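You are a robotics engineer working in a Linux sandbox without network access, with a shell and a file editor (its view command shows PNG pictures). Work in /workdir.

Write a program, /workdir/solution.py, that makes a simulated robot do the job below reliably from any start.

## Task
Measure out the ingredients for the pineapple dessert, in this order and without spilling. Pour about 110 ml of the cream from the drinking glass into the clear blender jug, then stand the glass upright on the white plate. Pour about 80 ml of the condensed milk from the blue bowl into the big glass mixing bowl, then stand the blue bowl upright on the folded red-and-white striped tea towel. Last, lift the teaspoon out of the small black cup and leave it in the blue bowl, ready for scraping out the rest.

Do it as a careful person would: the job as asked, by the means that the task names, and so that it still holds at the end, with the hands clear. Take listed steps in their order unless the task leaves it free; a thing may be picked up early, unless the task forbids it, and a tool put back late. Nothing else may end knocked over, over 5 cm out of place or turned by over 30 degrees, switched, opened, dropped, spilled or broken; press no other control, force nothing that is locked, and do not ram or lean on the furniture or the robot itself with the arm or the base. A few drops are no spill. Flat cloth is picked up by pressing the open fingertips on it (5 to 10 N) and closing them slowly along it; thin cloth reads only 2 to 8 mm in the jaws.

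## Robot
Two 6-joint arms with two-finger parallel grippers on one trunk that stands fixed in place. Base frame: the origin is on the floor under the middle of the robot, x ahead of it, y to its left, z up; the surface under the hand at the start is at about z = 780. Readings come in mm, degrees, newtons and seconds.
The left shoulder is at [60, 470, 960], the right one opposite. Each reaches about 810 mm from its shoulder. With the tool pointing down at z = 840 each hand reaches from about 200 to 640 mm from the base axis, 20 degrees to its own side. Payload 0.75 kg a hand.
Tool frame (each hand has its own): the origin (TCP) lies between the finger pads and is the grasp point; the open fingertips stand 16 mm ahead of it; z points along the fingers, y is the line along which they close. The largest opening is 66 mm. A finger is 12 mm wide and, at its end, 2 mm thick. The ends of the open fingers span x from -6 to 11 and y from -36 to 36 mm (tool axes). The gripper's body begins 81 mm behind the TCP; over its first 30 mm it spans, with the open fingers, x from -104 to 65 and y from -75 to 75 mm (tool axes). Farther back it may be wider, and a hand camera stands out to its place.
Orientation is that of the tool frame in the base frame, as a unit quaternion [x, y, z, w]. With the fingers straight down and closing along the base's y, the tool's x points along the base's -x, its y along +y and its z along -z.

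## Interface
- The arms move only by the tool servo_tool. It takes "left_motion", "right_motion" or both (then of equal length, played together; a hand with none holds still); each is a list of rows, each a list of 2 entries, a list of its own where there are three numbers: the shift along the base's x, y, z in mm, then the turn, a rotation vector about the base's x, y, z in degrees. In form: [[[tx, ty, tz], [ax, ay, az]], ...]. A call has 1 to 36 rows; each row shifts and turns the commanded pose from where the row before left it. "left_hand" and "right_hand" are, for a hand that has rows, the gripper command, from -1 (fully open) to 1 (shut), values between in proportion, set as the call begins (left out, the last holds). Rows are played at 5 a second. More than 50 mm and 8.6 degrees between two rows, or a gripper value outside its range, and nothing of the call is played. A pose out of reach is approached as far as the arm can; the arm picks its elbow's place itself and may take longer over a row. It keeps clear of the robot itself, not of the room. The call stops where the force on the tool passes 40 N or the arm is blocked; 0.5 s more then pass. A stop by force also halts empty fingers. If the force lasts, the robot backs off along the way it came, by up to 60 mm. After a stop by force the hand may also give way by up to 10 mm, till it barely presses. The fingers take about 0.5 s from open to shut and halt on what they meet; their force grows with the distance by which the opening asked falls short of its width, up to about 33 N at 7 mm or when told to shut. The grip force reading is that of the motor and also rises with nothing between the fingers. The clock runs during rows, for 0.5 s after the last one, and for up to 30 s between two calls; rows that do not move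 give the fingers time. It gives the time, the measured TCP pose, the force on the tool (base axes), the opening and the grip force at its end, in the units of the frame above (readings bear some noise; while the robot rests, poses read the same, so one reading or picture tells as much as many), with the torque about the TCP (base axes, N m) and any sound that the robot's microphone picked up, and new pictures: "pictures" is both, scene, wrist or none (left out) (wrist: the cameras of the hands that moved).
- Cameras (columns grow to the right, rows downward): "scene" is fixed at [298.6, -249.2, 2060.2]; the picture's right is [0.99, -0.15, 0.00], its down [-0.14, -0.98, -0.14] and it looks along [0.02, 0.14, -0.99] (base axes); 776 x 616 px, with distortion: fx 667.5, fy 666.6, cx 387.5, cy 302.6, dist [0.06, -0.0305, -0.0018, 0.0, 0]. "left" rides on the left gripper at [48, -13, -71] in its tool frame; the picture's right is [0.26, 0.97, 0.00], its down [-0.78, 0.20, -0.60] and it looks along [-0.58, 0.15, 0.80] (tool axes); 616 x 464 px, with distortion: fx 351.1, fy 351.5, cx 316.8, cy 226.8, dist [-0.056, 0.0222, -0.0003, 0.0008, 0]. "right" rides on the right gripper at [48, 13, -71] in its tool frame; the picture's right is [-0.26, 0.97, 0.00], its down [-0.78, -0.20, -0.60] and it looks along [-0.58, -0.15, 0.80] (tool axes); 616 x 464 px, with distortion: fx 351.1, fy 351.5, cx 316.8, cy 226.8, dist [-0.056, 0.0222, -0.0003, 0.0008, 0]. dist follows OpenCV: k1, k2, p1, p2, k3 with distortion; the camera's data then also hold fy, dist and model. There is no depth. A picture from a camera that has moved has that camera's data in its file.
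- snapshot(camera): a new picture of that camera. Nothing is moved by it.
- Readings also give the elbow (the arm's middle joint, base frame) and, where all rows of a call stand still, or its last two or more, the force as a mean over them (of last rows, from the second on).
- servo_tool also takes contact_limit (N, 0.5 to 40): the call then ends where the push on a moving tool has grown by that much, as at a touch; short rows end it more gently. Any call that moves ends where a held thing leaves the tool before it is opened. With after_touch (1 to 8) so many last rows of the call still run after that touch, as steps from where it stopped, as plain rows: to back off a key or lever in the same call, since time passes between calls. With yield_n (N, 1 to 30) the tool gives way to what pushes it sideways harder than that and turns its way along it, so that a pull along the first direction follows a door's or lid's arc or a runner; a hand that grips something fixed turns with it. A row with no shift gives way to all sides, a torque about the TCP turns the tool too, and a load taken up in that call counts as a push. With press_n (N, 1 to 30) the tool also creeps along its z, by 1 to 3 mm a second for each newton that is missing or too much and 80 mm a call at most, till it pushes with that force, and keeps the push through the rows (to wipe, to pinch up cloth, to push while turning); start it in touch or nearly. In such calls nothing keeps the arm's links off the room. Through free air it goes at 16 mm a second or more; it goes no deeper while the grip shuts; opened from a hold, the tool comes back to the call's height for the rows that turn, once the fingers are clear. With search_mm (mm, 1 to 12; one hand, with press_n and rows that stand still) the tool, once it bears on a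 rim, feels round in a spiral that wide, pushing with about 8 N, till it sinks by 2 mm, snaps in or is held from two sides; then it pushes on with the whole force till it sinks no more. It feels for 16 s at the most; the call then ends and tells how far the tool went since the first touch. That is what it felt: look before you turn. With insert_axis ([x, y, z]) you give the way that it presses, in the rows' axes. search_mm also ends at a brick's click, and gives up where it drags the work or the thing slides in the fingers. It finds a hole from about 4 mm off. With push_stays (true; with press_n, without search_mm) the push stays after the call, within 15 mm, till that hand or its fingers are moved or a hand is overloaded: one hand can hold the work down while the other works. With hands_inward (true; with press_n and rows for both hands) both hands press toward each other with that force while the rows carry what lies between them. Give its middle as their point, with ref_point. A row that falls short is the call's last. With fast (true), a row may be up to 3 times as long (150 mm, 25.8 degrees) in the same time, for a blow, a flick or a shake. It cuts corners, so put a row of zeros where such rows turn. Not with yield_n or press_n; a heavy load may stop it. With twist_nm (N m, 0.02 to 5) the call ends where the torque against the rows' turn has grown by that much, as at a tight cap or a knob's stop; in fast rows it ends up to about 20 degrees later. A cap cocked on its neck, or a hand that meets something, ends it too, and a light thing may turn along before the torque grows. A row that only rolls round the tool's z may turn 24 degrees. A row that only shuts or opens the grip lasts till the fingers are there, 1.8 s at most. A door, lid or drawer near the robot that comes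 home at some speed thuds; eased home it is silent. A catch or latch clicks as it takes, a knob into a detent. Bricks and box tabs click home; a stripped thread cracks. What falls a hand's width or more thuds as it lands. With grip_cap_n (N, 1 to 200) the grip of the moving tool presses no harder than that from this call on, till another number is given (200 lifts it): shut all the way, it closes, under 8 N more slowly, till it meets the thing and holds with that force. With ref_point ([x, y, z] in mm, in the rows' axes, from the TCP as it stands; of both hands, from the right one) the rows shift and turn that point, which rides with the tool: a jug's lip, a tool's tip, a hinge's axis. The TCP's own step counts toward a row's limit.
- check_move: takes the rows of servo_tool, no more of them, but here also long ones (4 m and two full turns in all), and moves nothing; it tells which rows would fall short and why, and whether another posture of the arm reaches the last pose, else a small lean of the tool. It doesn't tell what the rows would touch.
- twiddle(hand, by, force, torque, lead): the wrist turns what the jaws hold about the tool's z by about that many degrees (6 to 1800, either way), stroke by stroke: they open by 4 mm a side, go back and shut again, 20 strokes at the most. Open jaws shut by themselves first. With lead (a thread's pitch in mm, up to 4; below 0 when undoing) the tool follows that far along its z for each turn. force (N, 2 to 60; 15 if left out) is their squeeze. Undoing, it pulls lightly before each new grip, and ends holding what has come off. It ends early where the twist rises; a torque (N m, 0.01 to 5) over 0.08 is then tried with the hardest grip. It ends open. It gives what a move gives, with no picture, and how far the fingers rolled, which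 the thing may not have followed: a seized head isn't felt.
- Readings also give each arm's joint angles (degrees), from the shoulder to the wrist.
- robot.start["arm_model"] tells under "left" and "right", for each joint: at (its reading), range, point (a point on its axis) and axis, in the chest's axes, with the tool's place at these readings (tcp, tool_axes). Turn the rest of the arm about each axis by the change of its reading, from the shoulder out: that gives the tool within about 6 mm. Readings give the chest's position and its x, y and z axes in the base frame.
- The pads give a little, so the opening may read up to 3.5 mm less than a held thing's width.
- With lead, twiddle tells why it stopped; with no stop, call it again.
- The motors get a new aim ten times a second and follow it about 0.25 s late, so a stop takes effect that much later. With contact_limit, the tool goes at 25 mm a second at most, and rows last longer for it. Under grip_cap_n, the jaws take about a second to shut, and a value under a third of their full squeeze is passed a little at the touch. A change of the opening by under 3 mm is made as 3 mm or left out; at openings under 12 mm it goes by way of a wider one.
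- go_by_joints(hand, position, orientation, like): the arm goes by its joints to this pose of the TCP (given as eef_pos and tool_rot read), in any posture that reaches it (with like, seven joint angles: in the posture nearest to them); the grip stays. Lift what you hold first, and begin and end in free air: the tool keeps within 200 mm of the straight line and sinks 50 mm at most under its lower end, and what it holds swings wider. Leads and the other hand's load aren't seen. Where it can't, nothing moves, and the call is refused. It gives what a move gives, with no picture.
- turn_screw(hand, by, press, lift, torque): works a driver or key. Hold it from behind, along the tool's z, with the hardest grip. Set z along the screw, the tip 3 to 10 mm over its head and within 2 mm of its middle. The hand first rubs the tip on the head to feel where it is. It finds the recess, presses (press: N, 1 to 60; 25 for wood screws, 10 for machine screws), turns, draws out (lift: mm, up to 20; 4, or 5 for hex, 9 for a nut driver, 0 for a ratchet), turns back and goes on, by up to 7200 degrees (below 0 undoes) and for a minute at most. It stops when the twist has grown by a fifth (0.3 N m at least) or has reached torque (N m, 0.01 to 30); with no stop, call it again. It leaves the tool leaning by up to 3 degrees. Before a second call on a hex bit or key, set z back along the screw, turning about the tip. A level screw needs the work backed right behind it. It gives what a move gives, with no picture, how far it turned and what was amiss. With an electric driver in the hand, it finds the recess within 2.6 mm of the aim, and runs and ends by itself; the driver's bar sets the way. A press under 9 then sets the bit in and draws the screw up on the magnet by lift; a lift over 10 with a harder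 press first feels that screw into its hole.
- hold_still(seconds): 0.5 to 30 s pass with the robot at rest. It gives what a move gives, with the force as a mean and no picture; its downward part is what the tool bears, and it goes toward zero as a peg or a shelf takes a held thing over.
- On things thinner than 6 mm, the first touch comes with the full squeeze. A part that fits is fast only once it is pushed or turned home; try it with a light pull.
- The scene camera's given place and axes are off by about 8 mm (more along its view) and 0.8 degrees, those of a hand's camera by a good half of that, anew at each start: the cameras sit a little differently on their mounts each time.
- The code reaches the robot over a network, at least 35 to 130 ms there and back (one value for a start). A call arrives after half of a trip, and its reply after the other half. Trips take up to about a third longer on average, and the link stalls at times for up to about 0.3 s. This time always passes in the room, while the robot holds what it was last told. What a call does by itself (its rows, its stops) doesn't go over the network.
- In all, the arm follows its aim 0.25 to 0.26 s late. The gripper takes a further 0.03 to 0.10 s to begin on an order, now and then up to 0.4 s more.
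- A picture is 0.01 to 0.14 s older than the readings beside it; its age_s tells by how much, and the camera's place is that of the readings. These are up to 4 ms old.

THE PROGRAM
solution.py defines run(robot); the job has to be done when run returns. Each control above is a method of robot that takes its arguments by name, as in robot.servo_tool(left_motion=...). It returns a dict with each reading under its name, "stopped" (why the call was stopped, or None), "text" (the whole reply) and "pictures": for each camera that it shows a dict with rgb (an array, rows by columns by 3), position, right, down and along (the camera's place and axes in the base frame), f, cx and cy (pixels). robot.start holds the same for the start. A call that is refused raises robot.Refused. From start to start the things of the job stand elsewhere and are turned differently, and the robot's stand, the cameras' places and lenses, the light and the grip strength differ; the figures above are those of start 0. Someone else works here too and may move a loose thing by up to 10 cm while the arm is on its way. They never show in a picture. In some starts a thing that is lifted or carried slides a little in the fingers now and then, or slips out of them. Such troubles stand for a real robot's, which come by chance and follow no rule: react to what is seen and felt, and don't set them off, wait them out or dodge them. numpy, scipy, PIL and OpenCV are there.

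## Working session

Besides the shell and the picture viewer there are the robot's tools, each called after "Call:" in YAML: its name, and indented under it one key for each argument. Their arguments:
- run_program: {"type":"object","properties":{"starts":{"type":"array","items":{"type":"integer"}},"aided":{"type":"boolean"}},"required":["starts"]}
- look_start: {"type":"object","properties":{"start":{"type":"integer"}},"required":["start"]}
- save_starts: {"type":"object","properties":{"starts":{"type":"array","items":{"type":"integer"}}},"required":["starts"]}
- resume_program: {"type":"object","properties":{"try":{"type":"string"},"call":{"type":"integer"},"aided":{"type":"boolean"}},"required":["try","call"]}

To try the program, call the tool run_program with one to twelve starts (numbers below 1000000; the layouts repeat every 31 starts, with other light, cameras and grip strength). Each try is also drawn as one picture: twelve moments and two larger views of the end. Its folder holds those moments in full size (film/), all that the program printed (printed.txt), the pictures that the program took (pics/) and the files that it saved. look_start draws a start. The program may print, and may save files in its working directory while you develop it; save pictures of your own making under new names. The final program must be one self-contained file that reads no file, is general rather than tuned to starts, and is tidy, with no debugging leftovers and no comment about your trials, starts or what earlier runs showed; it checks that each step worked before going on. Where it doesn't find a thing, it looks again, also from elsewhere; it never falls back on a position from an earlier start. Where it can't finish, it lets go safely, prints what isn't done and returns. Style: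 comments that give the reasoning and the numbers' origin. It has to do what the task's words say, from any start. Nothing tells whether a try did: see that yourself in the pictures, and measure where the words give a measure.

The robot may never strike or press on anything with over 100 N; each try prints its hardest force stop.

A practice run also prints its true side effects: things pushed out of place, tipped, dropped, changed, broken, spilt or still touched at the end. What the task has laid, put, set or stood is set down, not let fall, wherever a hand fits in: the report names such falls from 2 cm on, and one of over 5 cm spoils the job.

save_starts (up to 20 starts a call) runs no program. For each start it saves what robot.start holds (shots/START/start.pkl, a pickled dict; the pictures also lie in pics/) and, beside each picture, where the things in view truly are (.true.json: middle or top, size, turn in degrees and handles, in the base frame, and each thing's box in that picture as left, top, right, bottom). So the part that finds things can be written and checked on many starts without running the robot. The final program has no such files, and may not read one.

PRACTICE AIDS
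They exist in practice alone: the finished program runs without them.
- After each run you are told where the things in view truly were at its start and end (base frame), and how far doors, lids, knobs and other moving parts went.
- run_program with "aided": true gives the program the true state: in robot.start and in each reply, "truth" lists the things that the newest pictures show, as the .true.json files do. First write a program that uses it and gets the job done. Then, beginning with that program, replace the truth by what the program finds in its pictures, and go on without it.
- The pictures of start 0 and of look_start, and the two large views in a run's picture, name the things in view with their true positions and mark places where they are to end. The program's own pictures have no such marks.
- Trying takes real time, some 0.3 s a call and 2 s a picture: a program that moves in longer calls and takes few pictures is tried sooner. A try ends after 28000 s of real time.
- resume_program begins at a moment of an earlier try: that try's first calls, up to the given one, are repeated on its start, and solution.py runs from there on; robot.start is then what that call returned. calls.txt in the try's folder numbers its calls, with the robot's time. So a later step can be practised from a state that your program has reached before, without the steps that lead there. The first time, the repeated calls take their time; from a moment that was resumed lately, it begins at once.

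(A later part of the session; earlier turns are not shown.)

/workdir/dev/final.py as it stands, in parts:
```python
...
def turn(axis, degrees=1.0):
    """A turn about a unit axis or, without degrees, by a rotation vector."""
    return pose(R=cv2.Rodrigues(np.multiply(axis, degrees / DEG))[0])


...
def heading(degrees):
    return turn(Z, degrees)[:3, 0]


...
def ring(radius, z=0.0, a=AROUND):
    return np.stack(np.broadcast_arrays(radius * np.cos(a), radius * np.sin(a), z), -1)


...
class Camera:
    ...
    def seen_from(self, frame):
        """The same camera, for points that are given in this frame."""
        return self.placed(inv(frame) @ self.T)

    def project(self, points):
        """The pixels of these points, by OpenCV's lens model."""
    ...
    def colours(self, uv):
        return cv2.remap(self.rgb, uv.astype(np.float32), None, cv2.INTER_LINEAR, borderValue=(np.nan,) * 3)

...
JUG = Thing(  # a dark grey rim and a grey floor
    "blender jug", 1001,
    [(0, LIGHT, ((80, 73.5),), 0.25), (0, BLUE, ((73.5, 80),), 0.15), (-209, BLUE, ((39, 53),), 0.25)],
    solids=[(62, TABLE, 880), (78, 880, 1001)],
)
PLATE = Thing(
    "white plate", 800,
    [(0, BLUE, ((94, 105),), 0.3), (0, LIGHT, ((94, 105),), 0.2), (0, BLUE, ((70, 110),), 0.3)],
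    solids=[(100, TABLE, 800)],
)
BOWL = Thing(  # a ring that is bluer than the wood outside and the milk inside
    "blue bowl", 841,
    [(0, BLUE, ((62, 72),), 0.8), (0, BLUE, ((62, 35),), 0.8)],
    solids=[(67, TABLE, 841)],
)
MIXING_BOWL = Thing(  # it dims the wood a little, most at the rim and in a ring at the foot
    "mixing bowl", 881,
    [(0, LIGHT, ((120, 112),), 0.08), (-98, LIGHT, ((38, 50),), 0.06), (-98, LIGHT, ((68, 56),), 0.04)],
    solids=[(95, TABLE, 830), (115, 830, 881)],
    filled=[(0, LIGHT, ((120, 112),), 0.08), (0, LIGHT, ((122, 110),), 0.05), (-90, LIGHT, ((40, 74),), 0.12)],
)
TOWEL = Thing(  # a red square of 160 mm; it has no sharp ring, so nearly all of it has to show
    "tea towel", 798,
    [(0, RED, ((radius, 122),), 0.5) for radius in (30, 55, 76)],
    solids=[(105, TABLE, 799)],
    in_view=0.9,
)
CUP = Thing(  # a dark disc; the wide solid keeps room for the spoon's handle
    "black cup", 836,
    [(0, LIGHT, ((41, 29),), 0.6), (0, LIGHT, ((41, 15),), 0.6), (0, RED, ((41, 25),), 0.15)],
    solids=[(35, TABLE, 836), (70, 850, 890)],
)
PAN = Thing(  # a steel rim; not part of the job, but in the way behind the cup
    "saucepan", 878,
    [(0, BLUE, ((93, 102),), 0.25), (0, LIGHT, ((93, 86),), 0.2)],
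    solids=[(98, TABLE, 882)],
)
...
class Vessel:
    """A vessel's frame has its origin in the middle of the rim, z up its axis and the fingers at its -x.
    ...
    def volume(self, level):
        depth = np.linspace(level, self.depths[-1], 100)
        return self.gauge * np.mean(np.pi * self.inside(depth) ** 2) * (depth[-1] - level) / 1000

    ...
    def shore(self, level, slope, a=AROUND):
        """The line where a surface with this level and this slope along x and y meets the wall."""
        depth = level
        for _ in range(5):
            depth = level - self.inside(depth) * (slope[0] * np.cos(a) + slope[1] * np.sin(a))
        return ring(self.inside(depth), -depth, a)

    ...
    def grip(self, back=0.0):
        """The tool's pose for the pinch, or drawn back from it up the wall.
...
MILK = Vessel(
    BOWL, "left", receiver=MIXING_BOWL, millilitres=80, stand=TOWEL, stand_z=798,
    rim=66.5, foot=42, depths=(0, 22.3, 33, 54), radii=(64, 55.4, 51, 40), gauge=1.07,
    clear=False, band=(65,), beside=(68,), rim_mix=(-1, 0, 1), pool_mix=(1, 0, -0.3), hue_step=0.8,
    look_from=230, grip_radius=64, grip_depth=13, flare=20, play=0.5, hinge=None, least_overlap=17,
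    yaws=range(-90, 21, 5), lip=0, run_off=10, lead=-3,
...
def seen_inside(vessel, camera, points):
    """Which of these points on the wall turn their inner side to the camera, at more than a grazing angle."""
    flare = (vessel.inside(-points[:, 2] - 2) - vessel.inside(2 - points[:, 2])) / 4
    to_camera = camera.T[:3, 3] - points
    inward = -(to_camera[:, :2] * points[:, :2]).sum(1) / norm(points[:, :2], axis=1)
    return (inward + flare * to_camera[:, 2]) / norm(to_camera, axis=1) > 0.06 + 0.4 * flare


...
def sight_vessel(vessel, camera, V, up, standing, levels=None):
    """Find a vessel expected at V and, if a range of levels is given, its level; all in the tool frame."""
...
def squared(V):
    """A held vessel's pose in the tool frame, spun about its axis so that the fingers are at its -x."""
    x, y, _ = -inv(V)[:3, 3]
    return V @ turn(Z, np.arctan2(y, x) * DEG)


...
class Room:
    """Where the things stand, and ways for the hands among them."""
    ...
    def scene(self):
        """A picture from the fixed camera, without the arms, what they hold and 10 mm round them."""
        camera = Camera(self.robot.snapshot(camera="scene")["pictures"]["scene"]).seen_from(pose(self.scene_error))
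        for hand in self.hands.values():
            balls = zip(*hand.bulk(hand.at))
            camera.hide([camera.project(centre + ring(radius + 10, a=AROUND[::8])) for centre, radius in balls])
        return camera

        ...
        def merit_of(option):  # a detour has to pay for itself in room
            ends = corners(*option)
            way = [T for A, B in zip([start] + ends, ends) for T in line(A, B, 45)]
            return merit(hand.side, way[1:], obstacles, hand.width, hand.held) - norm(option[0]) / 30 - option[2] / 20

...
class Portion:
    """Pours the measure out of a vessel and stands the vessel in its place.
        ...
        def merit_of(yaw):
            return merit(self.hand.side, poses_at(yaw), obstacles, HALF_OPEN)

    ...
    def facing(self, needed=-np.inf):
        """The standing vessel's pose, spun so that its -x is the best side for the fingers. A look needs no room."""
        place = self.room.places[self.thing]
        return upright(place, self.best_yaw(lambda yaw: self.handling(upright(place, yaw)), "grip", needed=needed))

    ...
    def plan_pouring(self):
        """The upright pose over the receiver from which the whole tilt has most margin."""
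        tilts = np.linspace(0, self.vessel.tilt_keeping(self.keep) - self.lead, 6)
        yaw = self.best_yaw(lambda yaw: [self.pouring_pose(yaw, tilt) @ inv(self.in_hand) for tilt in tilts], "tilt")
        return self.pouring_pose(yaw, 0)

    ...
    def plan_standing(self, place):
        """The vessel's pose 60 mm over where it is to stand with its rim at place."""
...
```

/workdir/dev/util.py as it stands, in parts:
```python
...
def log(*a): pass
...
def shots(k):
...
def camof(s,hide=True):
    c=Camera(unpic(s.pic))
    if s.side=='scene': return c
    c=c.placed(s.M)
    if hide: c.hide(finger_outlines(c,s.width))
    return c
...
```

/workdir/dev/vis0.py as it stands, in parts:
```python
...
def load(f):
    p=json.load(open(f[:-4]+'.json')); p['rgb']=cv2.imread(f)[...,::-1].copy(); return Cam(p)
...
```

View /workdir/dev/s.jpg

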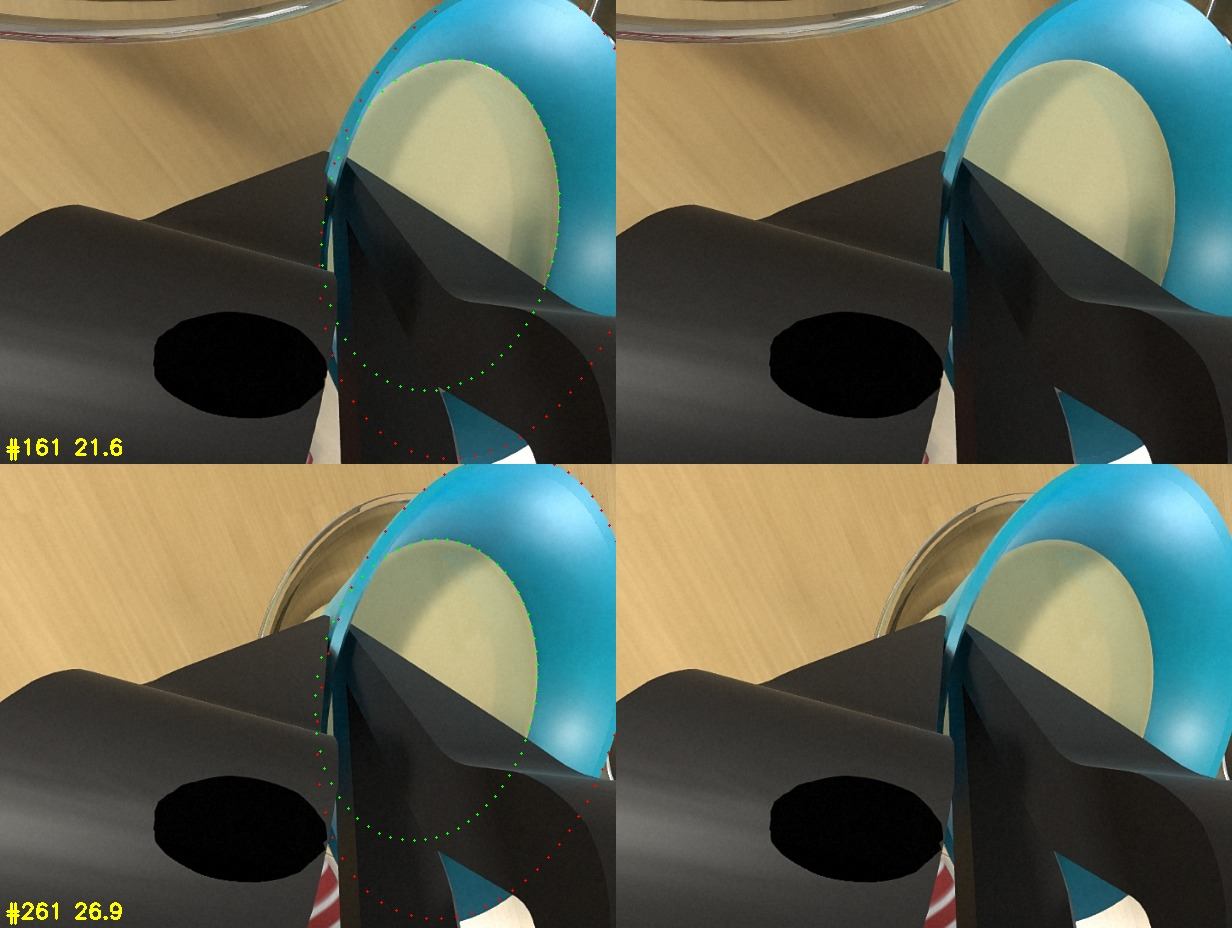

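```bash
cd /workdir/dev; cat > held_bowl.py <<'E'
from util import *
# collect the held-bowl pictures with the level that the nearest standing reading gives
D=[]
for d in sorted(glob.glob('/workdir/runs/02[346]_*')+glob.glob('/workdir/runs/031_*')):
    k=d.split('/')[-1]
    LOG,NOTES=pickle.load(open(d+'/log.pkl','rb'))
    S=[s for s in shots(k) if s.side=='left']
    tips=[i+1 for i,e in enumerate(LOG) if 'tip' in e['where'] and 'left_motion' in e['kw']]
    st=[(s.i,a[0]['level']) for s in S for n,a in s.notes if n=='standing' and a[0]['level'] and a[0]['pool_share']>.8 and a[0]['rim_share']>.8]
    prevV=None
    for s in S:
        for n,a in s.notes:
            if n=='standing': prevV=inv(MILK.grip())
            if n=='held':
                same=[l for i,l in st if not any(min(i,s.i)<t<max(i,s.i) for t in tips)]
                D.append(dict(k=k,i=s.i,cam=camof(s),V0=prevV,up=s.T[2,:3],old=a[0],true=np.median(same) if same else None,first=st[0][1],tipped=any(t<s.i for t in tips)))
                if a[0]['rim_share']>.42 and a[0]['pool_share']>.55: prevV=squared(a[0]['V'])
for e in D: e['cam'].rgb=e['cam'].rgb.astype(np.float16)
pickle.dump(D,open('held_bowl.pkl','wb')); print(len(D))
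E
python3 held_bowl.py; cat > t45.py <<'E'
from util import *
D=pickle.load(open('held_bowl.pkl','rb')); R={}
for e in D:
    o=e['old']; c=e['cam']; c.rgb=c.rgb.astype(np.float32); eye=c.seen_from(o['V']); P=ring(MILK.rim)
    iv=np.isfinite(eye.colours(eye.project(P)[None])[0,:,0]); n1=iv.sum(); iv&=seen_inside(MILK,eye,P-2*Z)
    R.setdefault(e['k'],[]).append('%d/%d:%.2f%s'%(iv.sum(),n1,o['rim_share'],'' if e['true'] is None else '(%+.0f)'%(MILK.volume(o['level'])-MILK.volume(e['true']))))
for k,v in R.items(): print(k[2:],*v[:11])
E
python3 t45.py
```

```text
234
3_start40 46/71:0.96(-1) 45/72:1.00(-4) 47/71:1.00 48/72:0.98 48/74:1.00 25/47:0.50(+2) 22/46:0.57(-4)
3_start44 47/74:0.98(-1) 52/74:1.00(-2) 52/74:0.98(-2) 48/76:1.00(+4) 48/77:1.00(-1) 50/74:0.94(-4) 49/73:1.00(-4) 49/73:1.00 50/73:1.00 50/74:1.00(-2) 50/74:1.00(+3)
3_start48 48/67:0.88(-7) 48/67:1.00(-8) 48/67:1.00 49/67:1.00(-6) 48/67:1.00(-4)
3_start49 47/70:0.87(-3) 48/72:1.00(-3) 49/71:1.00 50/73:1.00 50/72:0.98(-2) 47/69:1.00(+4)
3_start53 24/48:0.63(-6) 25/49:0.67(-7) 24/48:0.60 22/47:0.57 21/46:0.53(-4) 29/56:0.50(+14)
3_start62 47/71:1.00(-3) 47/70:1.00(-4) 48/71:1.00 49/71:0.92 49/73:0.90(-2) 48/71:0.88(-2)
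4_start64 27/49:0.70(-9) 30/52:0.73(-10) 29/50:0.73 29/52:0.70 27/50:0.70(-8) 26/49:0.70(-5)
4_start66 39/62:0.92(-5) 39/62:0.95(-6) 39/62:0.92 39/59:0.92(-3) 38/61:0.95(-3)
4_start67 49/75:1.00(-4) 50/76:1.00(-6) 51/76:0.98 50/76:1.00 50/76:1.00 51/77:0.98(-3) 50/77:1.00(+2)
4_start68 50/75:0.98(-5) 50/75:1.00(-6) 50/76:1.00 50/76:1.00 50/76:1.00 50/76:1.00(-3) 50/76:0.98(-2)
4_start70 50/75:1.00(-6) 49/74:1.00(-8) 50/75:0.98 50/75:0.98 50/75:0.98(-6) 49/74:1.00(-3)
4_start72 49/73:0.84(-3) 49/72:0.86(-5) 47/70:0.87 46/70:0.87 46/69:0.89 44/67:0.91(-2) 43/67:0.91(-2)
4_start73 48/73:1.00(-5) 49/74:1.00(-6) 48/73:1.00 49/73:1.00(-5) 48/73:1.00(-2)
4_start76 46/73:0.93(-1) 45/73:0.87(+5) 47/74:0.89 48/73:1.00 48/73:1.00(-2) 48/73:1.00(-2)
4_start77 48/73:1.00(-4) 48/73:1.00(-5) 48/73:1.00 48/73:1.00 48/73:1.00(-4) 49/74:1.00(-2)
4_start81 55/80:0.96(-4) 54/80:1.00(-4) 55/80:1.00 55/81:0.98 55/81:0.98(-3) 55/81:1.00(-2)
4_start82 50/73:1.00(-4) 50/74:1.00(-5) 50/74:1.00 50/74:1.00 50/74:1.00(-3) 50/74:0.98(-2)
4_start83 52/71:1.00(-5) 52/71:1.00(-6) 52/70:1.00 52/71:1.00(-4) 52/70:1.00(-3)
6_start70 49/74:1.00(-6) 49/74:1.00(-8) 49/74:1.00 49/74:1.00 49/74:1.00(-6) 49/74:1.00(-4)
6_start76 47/73:0.96(-2) 47/73:0.98(-2) 48/73:1.00 48/72:1.00 49/72:1.00(-3) 49/73:1.00(-3)
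6_start81 55/81:0.95(-4) 54/81:0.98(-5) 54/80:1.00 54/80:1.00 54/80:1.00(-2) 54/80:1.00(-1)
6_start82 50/74:1.00(-5) 50/74:1.00(-6) 50/73:1.00 51/73:0.98 51/73:1.00(-3) 50/72:1.00(-2)
6_start83 52/72:1.00(-5) 52/71:1.00(-6) 52/72:1.00 47/66:0.89 47/67:0.89(-2) 40/60:0.95(-0)
1_start100 52/75:0.98(-5) 50/74:1.00(-3) 52/73:0.98 50/71:1.00 51/72:1.00(-2) 50/72:1.00(-2)
1_start105 21/45:0.50(-6) 34/61:0.45(+27) 27/54:0.50 25/52:0.47 17/41:0.43(+0) 24/51:0.43(+17)
1_start109 9/31:0.20(+7) 11/36:0.20(+26) 10/33:0.23(+9) 12/32:0.33(-8) 18/41:0.47(-2) 17/38:0.43(-7) 18/40:0.50(-7) 14/37:0.33(-2) 15/40:0.33(-2) 15/39:0.37(-1) 14/37:0.33(-2)
1_start85 44/69:0.89(-5) 44/69:0.91(-6) 43/68:0.91 43/68:0.88 42/67:0.90(-4) 42/67:0.90(-3) 45/69:0.80(-3) 45/69:0.87(-2) 48/72:0.85(-3) 49/73:0.84(-3) 46/70:0.87(-2)
1_start86 41/66:0.79(-5) 42/67:0.88(-6) 41/66:0.73 29/53:0.77(-3) 29/54:0.77(-3)
1_start87 45/70:1.00(-1) 48/71:0.98(-5) 48/72:0.98 48/71:1.00 48/71:1.00(-2) 50/71:1.00(-1)
1_start88 50/72:0.94(-5) 51/73:0.98(-6) 50/73:1.00 51/74:1.00(-5) 51/74:1.00(-4)
1_start89 49/74:0.92(-3) 49/74:1.00(-5) 49/74:0.98 49/74:1.00(-3) 49/74:1.00(-4)
1_start90 34/57:0.68(-2) 33/55:0.70(-5) 32/56:0.72 30/54:0.70(-2) 29/54:0.70(-3)
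1_start91 48/73:0.96(-2) 47/71:0.98(-4) 47/73:0.98 48/74:0.98(-3) 47/73:1.00(-1)
1_start94 49/74:1.00(-5) 49/72:1.00(-5) 49/73:1.00 49/75:1.00 49/75:1.00(-4) 49/73:1.00(-2)
1_start96 33/58:0.73(-3) 29/54:0.77(-4) 26/51:0.67 17/42:0.43(-1) 26/43:0.40(+16) 25/45:0.70(+1)
```

```bash
cd /workdir/dev; cat > t46.py <<'E'
from util import *
D=pickle.load(open('held_bowl.pkl','rb')); seen=set()
for e in D:
    if e['k'] in seen or e['k'][9:] not in ('109','105','53','64','96','90','94','81'): continue
    seen.add(e['k']); c=e['cam']; c.rgb=c.rgb.astype(np.float32); row=[]
    for slide in (0,5):
      for lean in (25,30,35,40,45,50):
        V=inv(MILK.grip(slide)@turn(Y,lean-35)); eye=c.seen_from(V); P=ring(MILK.rim)
        iv=np.isfinite(eye.colours(eye.project(P)[None])[0,:,0]); iv&=seen_inside(MILK,eye,P-2*Z)
        Q=MILK.shore(27,(0,0)); ip=np.isfinite(eye.colours(eye.project(Q)[None])[0,:,0])&seen_inside(MILK,eye,Q-2*Z)
        row.append('%d/%d'%(iv.sum(),ip.sum()))
      row.append('|')
    print(e['k'],c.f,c.centre,c.T[:3,3],*row)
E
python3 t46.py
```

```text
023_start53 [351.1 351.5] [316.8 226.8] [ 41.8 -13.1 -67.8] 2/43 9/43 23/43 35/43 44/42 45/41 | 9/44 26/43 45/43 45/42 45/41 45/40 |
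024_start64 [351.1 351.5] [316.8 226.8] [ 41.7 -15.  -68.8] 2/43 11/42 25/42 39/41 45/41 45/40 | 11/43 28/42 44/42 44/41 45/40 44/39 |
024_start81 [351.1 351.5] [316.8 226.8] [ 60.4 -10.5 -73.8] 51/48 53/49 53/49 55/48 57/49 58/48 | 51/49 52/49 53/49 54/48 55/48 57/48 |
026_start81 [351.1 351.5] [316.8 226.8] [ 60.4 -10.5 -73.8] 51/48 53/49 53/49 55/48 57/49 58/48 | 50/49 52/49 53/49 54/48 55/48 57/48 |
031_start105 [351.1 351.5] [316.8 226.8] [ 40.  -11.1 -68.4] 1/43 7/42 17/41 36/42 45/41 45/40 | 8/43 23/42 39/41 45/41 45/41 45/39 |
031_start109 [351.1 351.5] [316.8 226.8] [ 42.6 -14.3 -65.2] 1/44 10/45 25/44 32/44 38/43 43/42 | 10/44 25/45 36/44 46/43 46/42 46/41 |
031_start90 [351.1 351.5] [316.8 226.8] [ 43.1 -15.5 -72.1] 6/42 17/42 37/41 45/41 45/41 45/40 | 17/42 43/42 44/41 44/40 44/39 44/38 |
031_start94 [351.1 351.5] [316.8 226.8] [ 50.7 -14.8 -74.4] 34/44 47/45 47/44 47/44 49/44 49/43 | 45/45 47/45 47/44 47/44 48/43 48/43 |
031_start96 [351.1 351.5] [316.8 226.8] [ 44.2 -12.3 -62.3] 5/47 14/46 29/46 36/46 45/45 48/45 | 15/46 31/46 48/46 48/45 48/45 48/44 |
```

```bash
cd /workdir/dev; ls ../shots | head -50 | tr '\n' ' '; ls ../shots/3 ../shots/3/pics; python3 -c "
import json,glob
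f=glob.glob('../shots/3/**/*scene.true.json',recursive=True)[0]; d=json.load(open(f)); print(type(d)); 
for t in (d if isinstance(d,list) else d['things']): print({k:v for k,v in t.items() if k!='box'})
"
```

```text
0 1 10 11 12 13 14 15 16 17 18 19 2 20 21 22 23 24 25 26 27 28 29 3 30 31 32 33 34 35 36 37 38 39 4 5 6 7 8 9 ../shots/3:
pics
start.pkl

../shots/3/pics:
000_left.json
000_left.png
000_left.true.json
000_right.json
000_right.png
000_right.true.json
000_scene.json
000_scene.png
000_scene.true.json
<class 'dict'>
{'name': 'drinking glass', 'centre': [484.0, -286.0, 826.0], 'size': [79.0, 79.0, 92.0], 'yaw': 7.0, 'tilt': 0, 'foot_top_z': [780.0, 872.0]}
{'name': 'blender jug', 'centre': [430.0, -110.0, 891.0], 'size': [207.0, 150.0, 221.0], 'yaw': -90.0, 'tilt': 0, 'foot_top_z': [780.0, 1001.0], 'handles': [[430.0, -19.0, 935.0]]}
{'name': 'side plate', 'centre': [287.0, -421.0, 790.0], 'size': [200.0, 197.0, 20.0], 'yaw': -5.0, 'tilt': 0, 'foot_top_z': [780.0, 800.0]}
{'name': 'blue bowl', 'centre': [460.0, 60.0, 811.0], 'size': [134.0, 132.0, 61.0], 'yaw': -90.0, 'tilt': 0, 'foot_top_z': [780.0, 841.0]}
{'name': 'glass mixing bowl', 'centre': [470.0, 289.0, 830.0], 'size': [230.0, 230.0, 101.0], 'yaw': 87.0, 'tilt': 0, 'foot_top_z': [780.0, 881.0]}
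{'name': 'folded tea towel', 'centre': [290.0, 50.0, 788.0], 'size': [158.0, 164.0, 17.0], 'yaw': -90.0, 'tilt': 0, 'foot_top_z': [779.0, 797.0]}
{'name': 'teaspoon', 'centre': [592.0, 74.0, 834.0], 'size': [140.0, 29.0, 14.0], 'yaw': -75.0, 'tilt': 45, 'foot_top_z': [778.0, 889.0], 'handles': [[588.0, 87.0, 847.0]]}
{'name': 'filler cap', 'centre': [320.0, 650.0, 801.0], 'size': [74.0, 74.0, 41.0], 'yaw': -90.0, 'tilt': 0, 'foot_top_z': [781.0, 822.0]}
{'name': 'blender lid', 'centre': [320.0, 650.0, 792.0], 'size': [158.0, 154.0, 24.0], 'yaw': -90.0, 'tilt': 0, 'foot_top_z': [780.0, 803.0]}
```

```bash
cd /workdir/dev; cat > t47.py <<'E'
from util import *
from multiprocessing import Pool
def one(n):
    d=json.load(open(f'../shots/{n}/pics/000_scene.true.json')); T={t['name']:t for t in d['things']}
    class R: start=pickle.load(open(f'../shots/{n}/start.pkl','rb'))
    room=Room(R)
    for t,nm in ((JUG,'blender jug'),(PLATE,'side plate'),(BOWL,'blue bowl'),(MIXING_BOWL,'glass mixing bowl'),(TOWEL,'folded tea towel')):
        room.places[t]=np.r_[T[nm]['centre'][:2],t.top]
    room.handle=T['blender jug']['yaw']+180; room.places[JUG][:2]-=28*heading(room.handle)[:2]*0
    room.places[CUP]=np.r_[np.array(T['teaspoon']['centre'][:2])+(4,-26),836]; room.places[PAN]=room.places[CUP]+(157,29,42)
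    home=room.places[BOWL]; out='%2d'%n; g0=Vessel.grip
    for lean in (35,40,45,50):
        Vessel.grip=lambda s,back=0.0: g0(s,back)@turn(Y,lean-35)
        got=[]
        def bo(options,merit_of,purpose,needed=3):
            s,o=max(((merit_of(o),o) for o in options),key=lambda p:p[0]); got.append('%3.0f(%3d)'%(s,o)); return o
        globals()['best_of']=bo
        p=Portion(room,MILK); room.places[BOWL]=home; p.facing(); p.keep=150; p.plan_pouring(); p.plan_standing(np.r_[room.places[TOWEL][:2],859])
        out+=' |'+' '.join(got)
    Vessel.grip=g0
    return out
with Pool(8) as P: print('\n'.join(P.map(one,range(31))))
E
python3 t47.py
```

```text
multiprocessing.pool.RemoteTraceback: 
"""
Traceback (most recent call last):
  File "/workdir/dev/t47.py", line 18, in one
    p=Portion(room,MILK); room.places[BOWL]=home; p.facing(); p.keep=150; p.plan_pouring(); p.plan_standing(np.r_[room.places[TOWEL][:2],859])
                                                                                            ~~~~~~~~~~~~~~~^^^^^^^^^^^^^^^^^^^^^^^^^^^^^^^^^^^
  File "<string>", line 1410, in plan_standing
  File "<string>", line 1151, in best_yaw
  File "<string>", line 203, in best_of
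util.Trouble: no free way to set down the blue bowl
"""

The above exception was the direct cause of the following exception:

Traceback (most recent call last):
  File "/workdir/dev/t47.py", line 22, in <module>
    with Pool(8) as P: print('\n'.join(P.map(one,range(31))))
                                       ~~~~~^^^^^^^^^^^^^^^
util.Trouble: no free way to set down the blue bowl
```

```bash
cd /workdir/dev; sed -i "s/globals()\['best_of'\]=bo/import util; util.best_of=bo/" t47.py; python3 t47.py
```

```text
 0 | 28(-45)  48(-40)  26(-60) | 26(-45)  48(-45)  14(-65) | 22(-45)  48(-45)   2(-75) | 10(-55)  48(-50) -10(-80)
 1 | 22(-45)  48(-35)  26(-55) | 19(-45)  48(-40)  14(-65) | 18(-50)  48(-40)   2(-70) | 10(-55)  48(-45)  -7(-15)
 2 | 20(-45)  48(-35)  26(-55) | 19(-45)  48(-40)  14(-65) | 18(-50)  48(-40)   2(-70) | 10(-55)  48(-45)  -7(-15)
 3 | 33(-60)  48(-35)  26(-60) | 34(-60)  48(-40)  14(-65) | 22(-60)  48(-45)   2(-75) | 10(-65)  48(-45) -10(-80)
 4 | 28(-45)  48(-35)  26(-55) | 27(-45)  48(-40)  14(-65) | 22(-45)  48(-40)   2(-70) | 10(-55)  48(-45)  -7(-15)
 5 | 28(-45)  48(-40)  26(-60) | 26(-45)  48(-45)  14(-65) | 22(-45)  48(-45)   2(-75) | 10(-55)  48(-50) -10(-80)
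 6 | 21(-45)  48(-40)  26(-60) | 19(-45)  48(-45)  14(-65) | 18(-50)  48(-45)   2(-75) | 10(-55)  48(-50) -10(-80)
 7 | 33(-60)  48(-30)  26(-55) | 33(-60)  48(-35)  14(-65) | 22(-55)  48(-40)   2(-70) | 10(-60)  48(-40)  -7(-15)
 8 | 21(-45)  48(-40)  26(-60) | 19(-45)  48(-45)  14(-65) | 18(-50)  48(-45)   2(-75) | 10(-55)  48(-50) -10(-80)
 9 | 33(-60)  48(-35)  26(-60) | 34(-60)  48(-40)  14(-65) | 22(-60)  48(-45)   2(-75) | 10(-65)  48(-45) -10(-80)
10 | 22(-45)  48(-35)  26(-55) | 19(-45)  48(-40)  14(-65) | 18(-50)  48(-40)   2(-70) | 10(-55)  48(-45)  -8(-15)
11 | 27(-50)  48(-30)  26(-55) | 29(-55)  48(-30)  14(-65) | 22(-55)  48(-30)   2(-70) | 10(-60)  48(-30)  -9(-15)
12 | 27(-50)  47(-25)  26(-55) | 27(-55)  47(-30)  14(-65) | 22(-55)  47(-30)   2(-70) | 10(-60)  47(-30)  -7(-15)
13 | 28(-45)  48(-35)  26(-55) | 19(-50)  48(-40)  14(-65) | 18(-50)  48(-40)   2(-70) | 10(-55)  48(-45)  -7(-15)
14 | 33(-55)  47(-35)  26(-60) | 32(-60)  47(-35)  14(-65) | 22(-60)  47(-35)   2(-75) | 10(-65)  46(-40) -10(-80)
15 | 25(-50)  48(-30)  26(-55) | 25(-50)  48(-30)  14(-65) | 22(-50)  48(-30)   2(-70) | 10(-60)  48(-35)  -9(-15)
16 | 28(-45)  48(-30)  42(-20) | 27(-45)  48(-35)  32(-25) | 22(-45)  48(-40)  26(-25) | 10(-55)  48(-40)  18(-25)
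17 | 33(-55)  48(-30)  26(-55) | 33(-60)  48(-35)  14(-65) | 22(-55)  48(-35)   2(-70) | 10(-60)  48(-40) -10(-75)
18 | 33(-55)  48(-30)  26(-55) | 33(-60)  48(-30)  14(-65) | 22(-55)  48(-35)   2(-70) | 10(-60)  48(-40)  -7(-15)
19 | 28(-45)  48(-35)  26(-55) | 27(-45)  48(-40)  14(-65) | 22(-45)  48(-40)   2(-70) | 10(-55)  48(-45)  -7(-15)
20 | 31(-55)  48(-35)  26(-55) | 31(-55)  48(-35)  14(-65) | 22(-55)  48(-35)   2(-70) | 10(-60)  48(-35)  -9(-15)
21 | 22(-45)  48(-35)  26(-55) | 19(-45)  48(-40)  14(-65) | 18(-50)  48(-40)   2(-70) | 10(-55)  48(-45)  -8(-15)
22 | 33(-55)  48(-35)  26(-55) | 31(-55)  48(-35)  14(-65) | 22(-55)  48(-40)   2(-70) | 10(-60)  48(-40) -10(-75)
23 | 21(-45)  48(-35)  26(-55) | 19(-45)  48(-40)  14(-65) | 18(-50)  48(-40)   2(-70) | 10(-55)  48(-45) -10(-75)
24 | 22(-45)  48(-35)  26(-55) | 19(-45)  48(-40)  14(-65) | 18(-50)  48(-40)   2(-70) | 10(-55)  48(-45)  -9(-15)
25 | 32(-50)  48(-35)  26(-55) | 31(-50)  48(-35)  14(-65) | 22(-55)  48(-40)   2(-70) | 10(-60)  48(-45)  -7(-15)
26 | 33(-60)  48(-30)  26(-55) | 33(-60)  48(-30)  14(-65) | 22(-55)  48(-35)   2(-70) | 10(-60)  48(-40)  -8(-15)
27 | 33(-55)  48(-30)  26(-55) | 33(-60)  48(-35)  14(-65) | 22(-55)  48(-40)   2(-70) | 10(-60)  48(-40)  -7(-15)
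28 | 28(-45)  48(-35)  26(-55) | 27(-45)  48(-40)  14(-65) | 22(-45)  48(-40)   2(-70) | 10(-55)  48(-45)  -7(-15)
29 | 33(-55)  48(-30)  26(-55) | 33(-60)  48(-30)  14(-65) | 22(-55)  48(-35)   2(-70) | 10(-60)  48(-40)  -7(-15)
30 | 33(-60)  48(-30)  26(-55) | 33(-60)  48(-35)  14(-65) | 22(-55)  48(-35)   2(-70) | 10(-60)  48(-40) -10(-75)
```

```bash
cd /workdir/dev; nproc; cat > t48.py <<'E'
import util
from util import *
from multiprocessing import Pool
if len(sys.argv)>1: exec(open(sys.argv[1]).read(),util.__dict__)
D=pickle.load(open('held_bowl.pkl','rb'))
def one(j):
    e=D[j]; c=copy.copy(e['cam']); c.rgb=c.rgb.astype(np.float32)
    lv=(e['first']-4,min(e['first']+45,51) if e['tipped'] else e['first']+4)
    s=util.sight_vessel(MILK,c,e['V0'],e['up'],False,lv); return s.level,s.rim_share,s.pool_share,s.rim_seen and s.pool_seen,s.V
t=time.time()
with Pool() as P: R=P.map(one,range(len(D)))
G={}; E=[]
for e,r in zip(D,R):
    ref=e['true'] if e['true'] is not None else e['old']['level']; err=MILK.volume(r[0])-MILK.volume(ref)
    G.setdefault(e['k'],[]).append((err,r[1],r[3],e['true'] is not None))
    if e['true'] is not None and r[3]: E.append(err)
for k,v in G.items():
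    if any(abs(x[0]+3*x[3])>6 or x[1]<.7 for x in v): print(k[2:],*['%s%+.0f(%.0f)%s'%('' if x[3] else '~',x[0],100*x[1],'' if x[2] else '!') for x in v])
print('n',len(E),'mean %.1f sd %.1f max %.0f min %.0f'%(np.mean(E),np.std(E),max(E),min(E)),'unseen',sum(not r[3] for r in R),'time %.0f'%(time.time()-t))
pickle.dump(R,open('t48.pkl','wb'))
E
python3 t48.py
```

```text
2
3_start40 -1(96) -4(100) ~-0(100) ~+0(100) ~-0(100) -8(50) -4(60)
3_start44 +1(98) -1(100) -2(100) +8(100) +5(100) -2(98) -3(100) ~+1(100) ~+1(100) -1(100) +4(100)
3_start49 -3(88) -3(100) ~-0(100) ~-0(100) -2(100) +4(100)
3_start53 +24(49) -7(63) ~+2(63) ~+1(57) -3(53) +16(50)
4_start64 +22(58) -8(73) ~+2(70) ~+2(73) -5(70) +18(59)
1_start105 +4(50) +28(57) ~-17(50) ~+2(47) +20(47) -1(43)
1_start109 -9(23)! +14(23)! -8(27)! +26(23)! -5(47) +24(40)! -7(43) +26(27)! -3(33)! -2(33)! -4(33)! -4(30)! -4(33)! -4(33)! -4(37)! -4(57)
1_start85 +15(78) -6(89) ~+0(84) ~+0(91) -4(91) -2(90) -3(76) -2(87) -2(86) -3(85) -2(87) -3(85) -3(84) -3(85) -4(76) -3(80) -1(87) -2(89) +1(83) -2(86)
1_start86 +14(74) -5(88) ~+1(73) -3(77) -2(73)
1_start90 -6(71) -7(70) ~-3(77) -5(67) -4(73)
1_start96 +12(56) +9(55) ~-0(70) -2(40)! -2(50) +1(70)
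n 158 mean -1.8 sd 5.8 max 28 min -8 unseen 14 time 47
```

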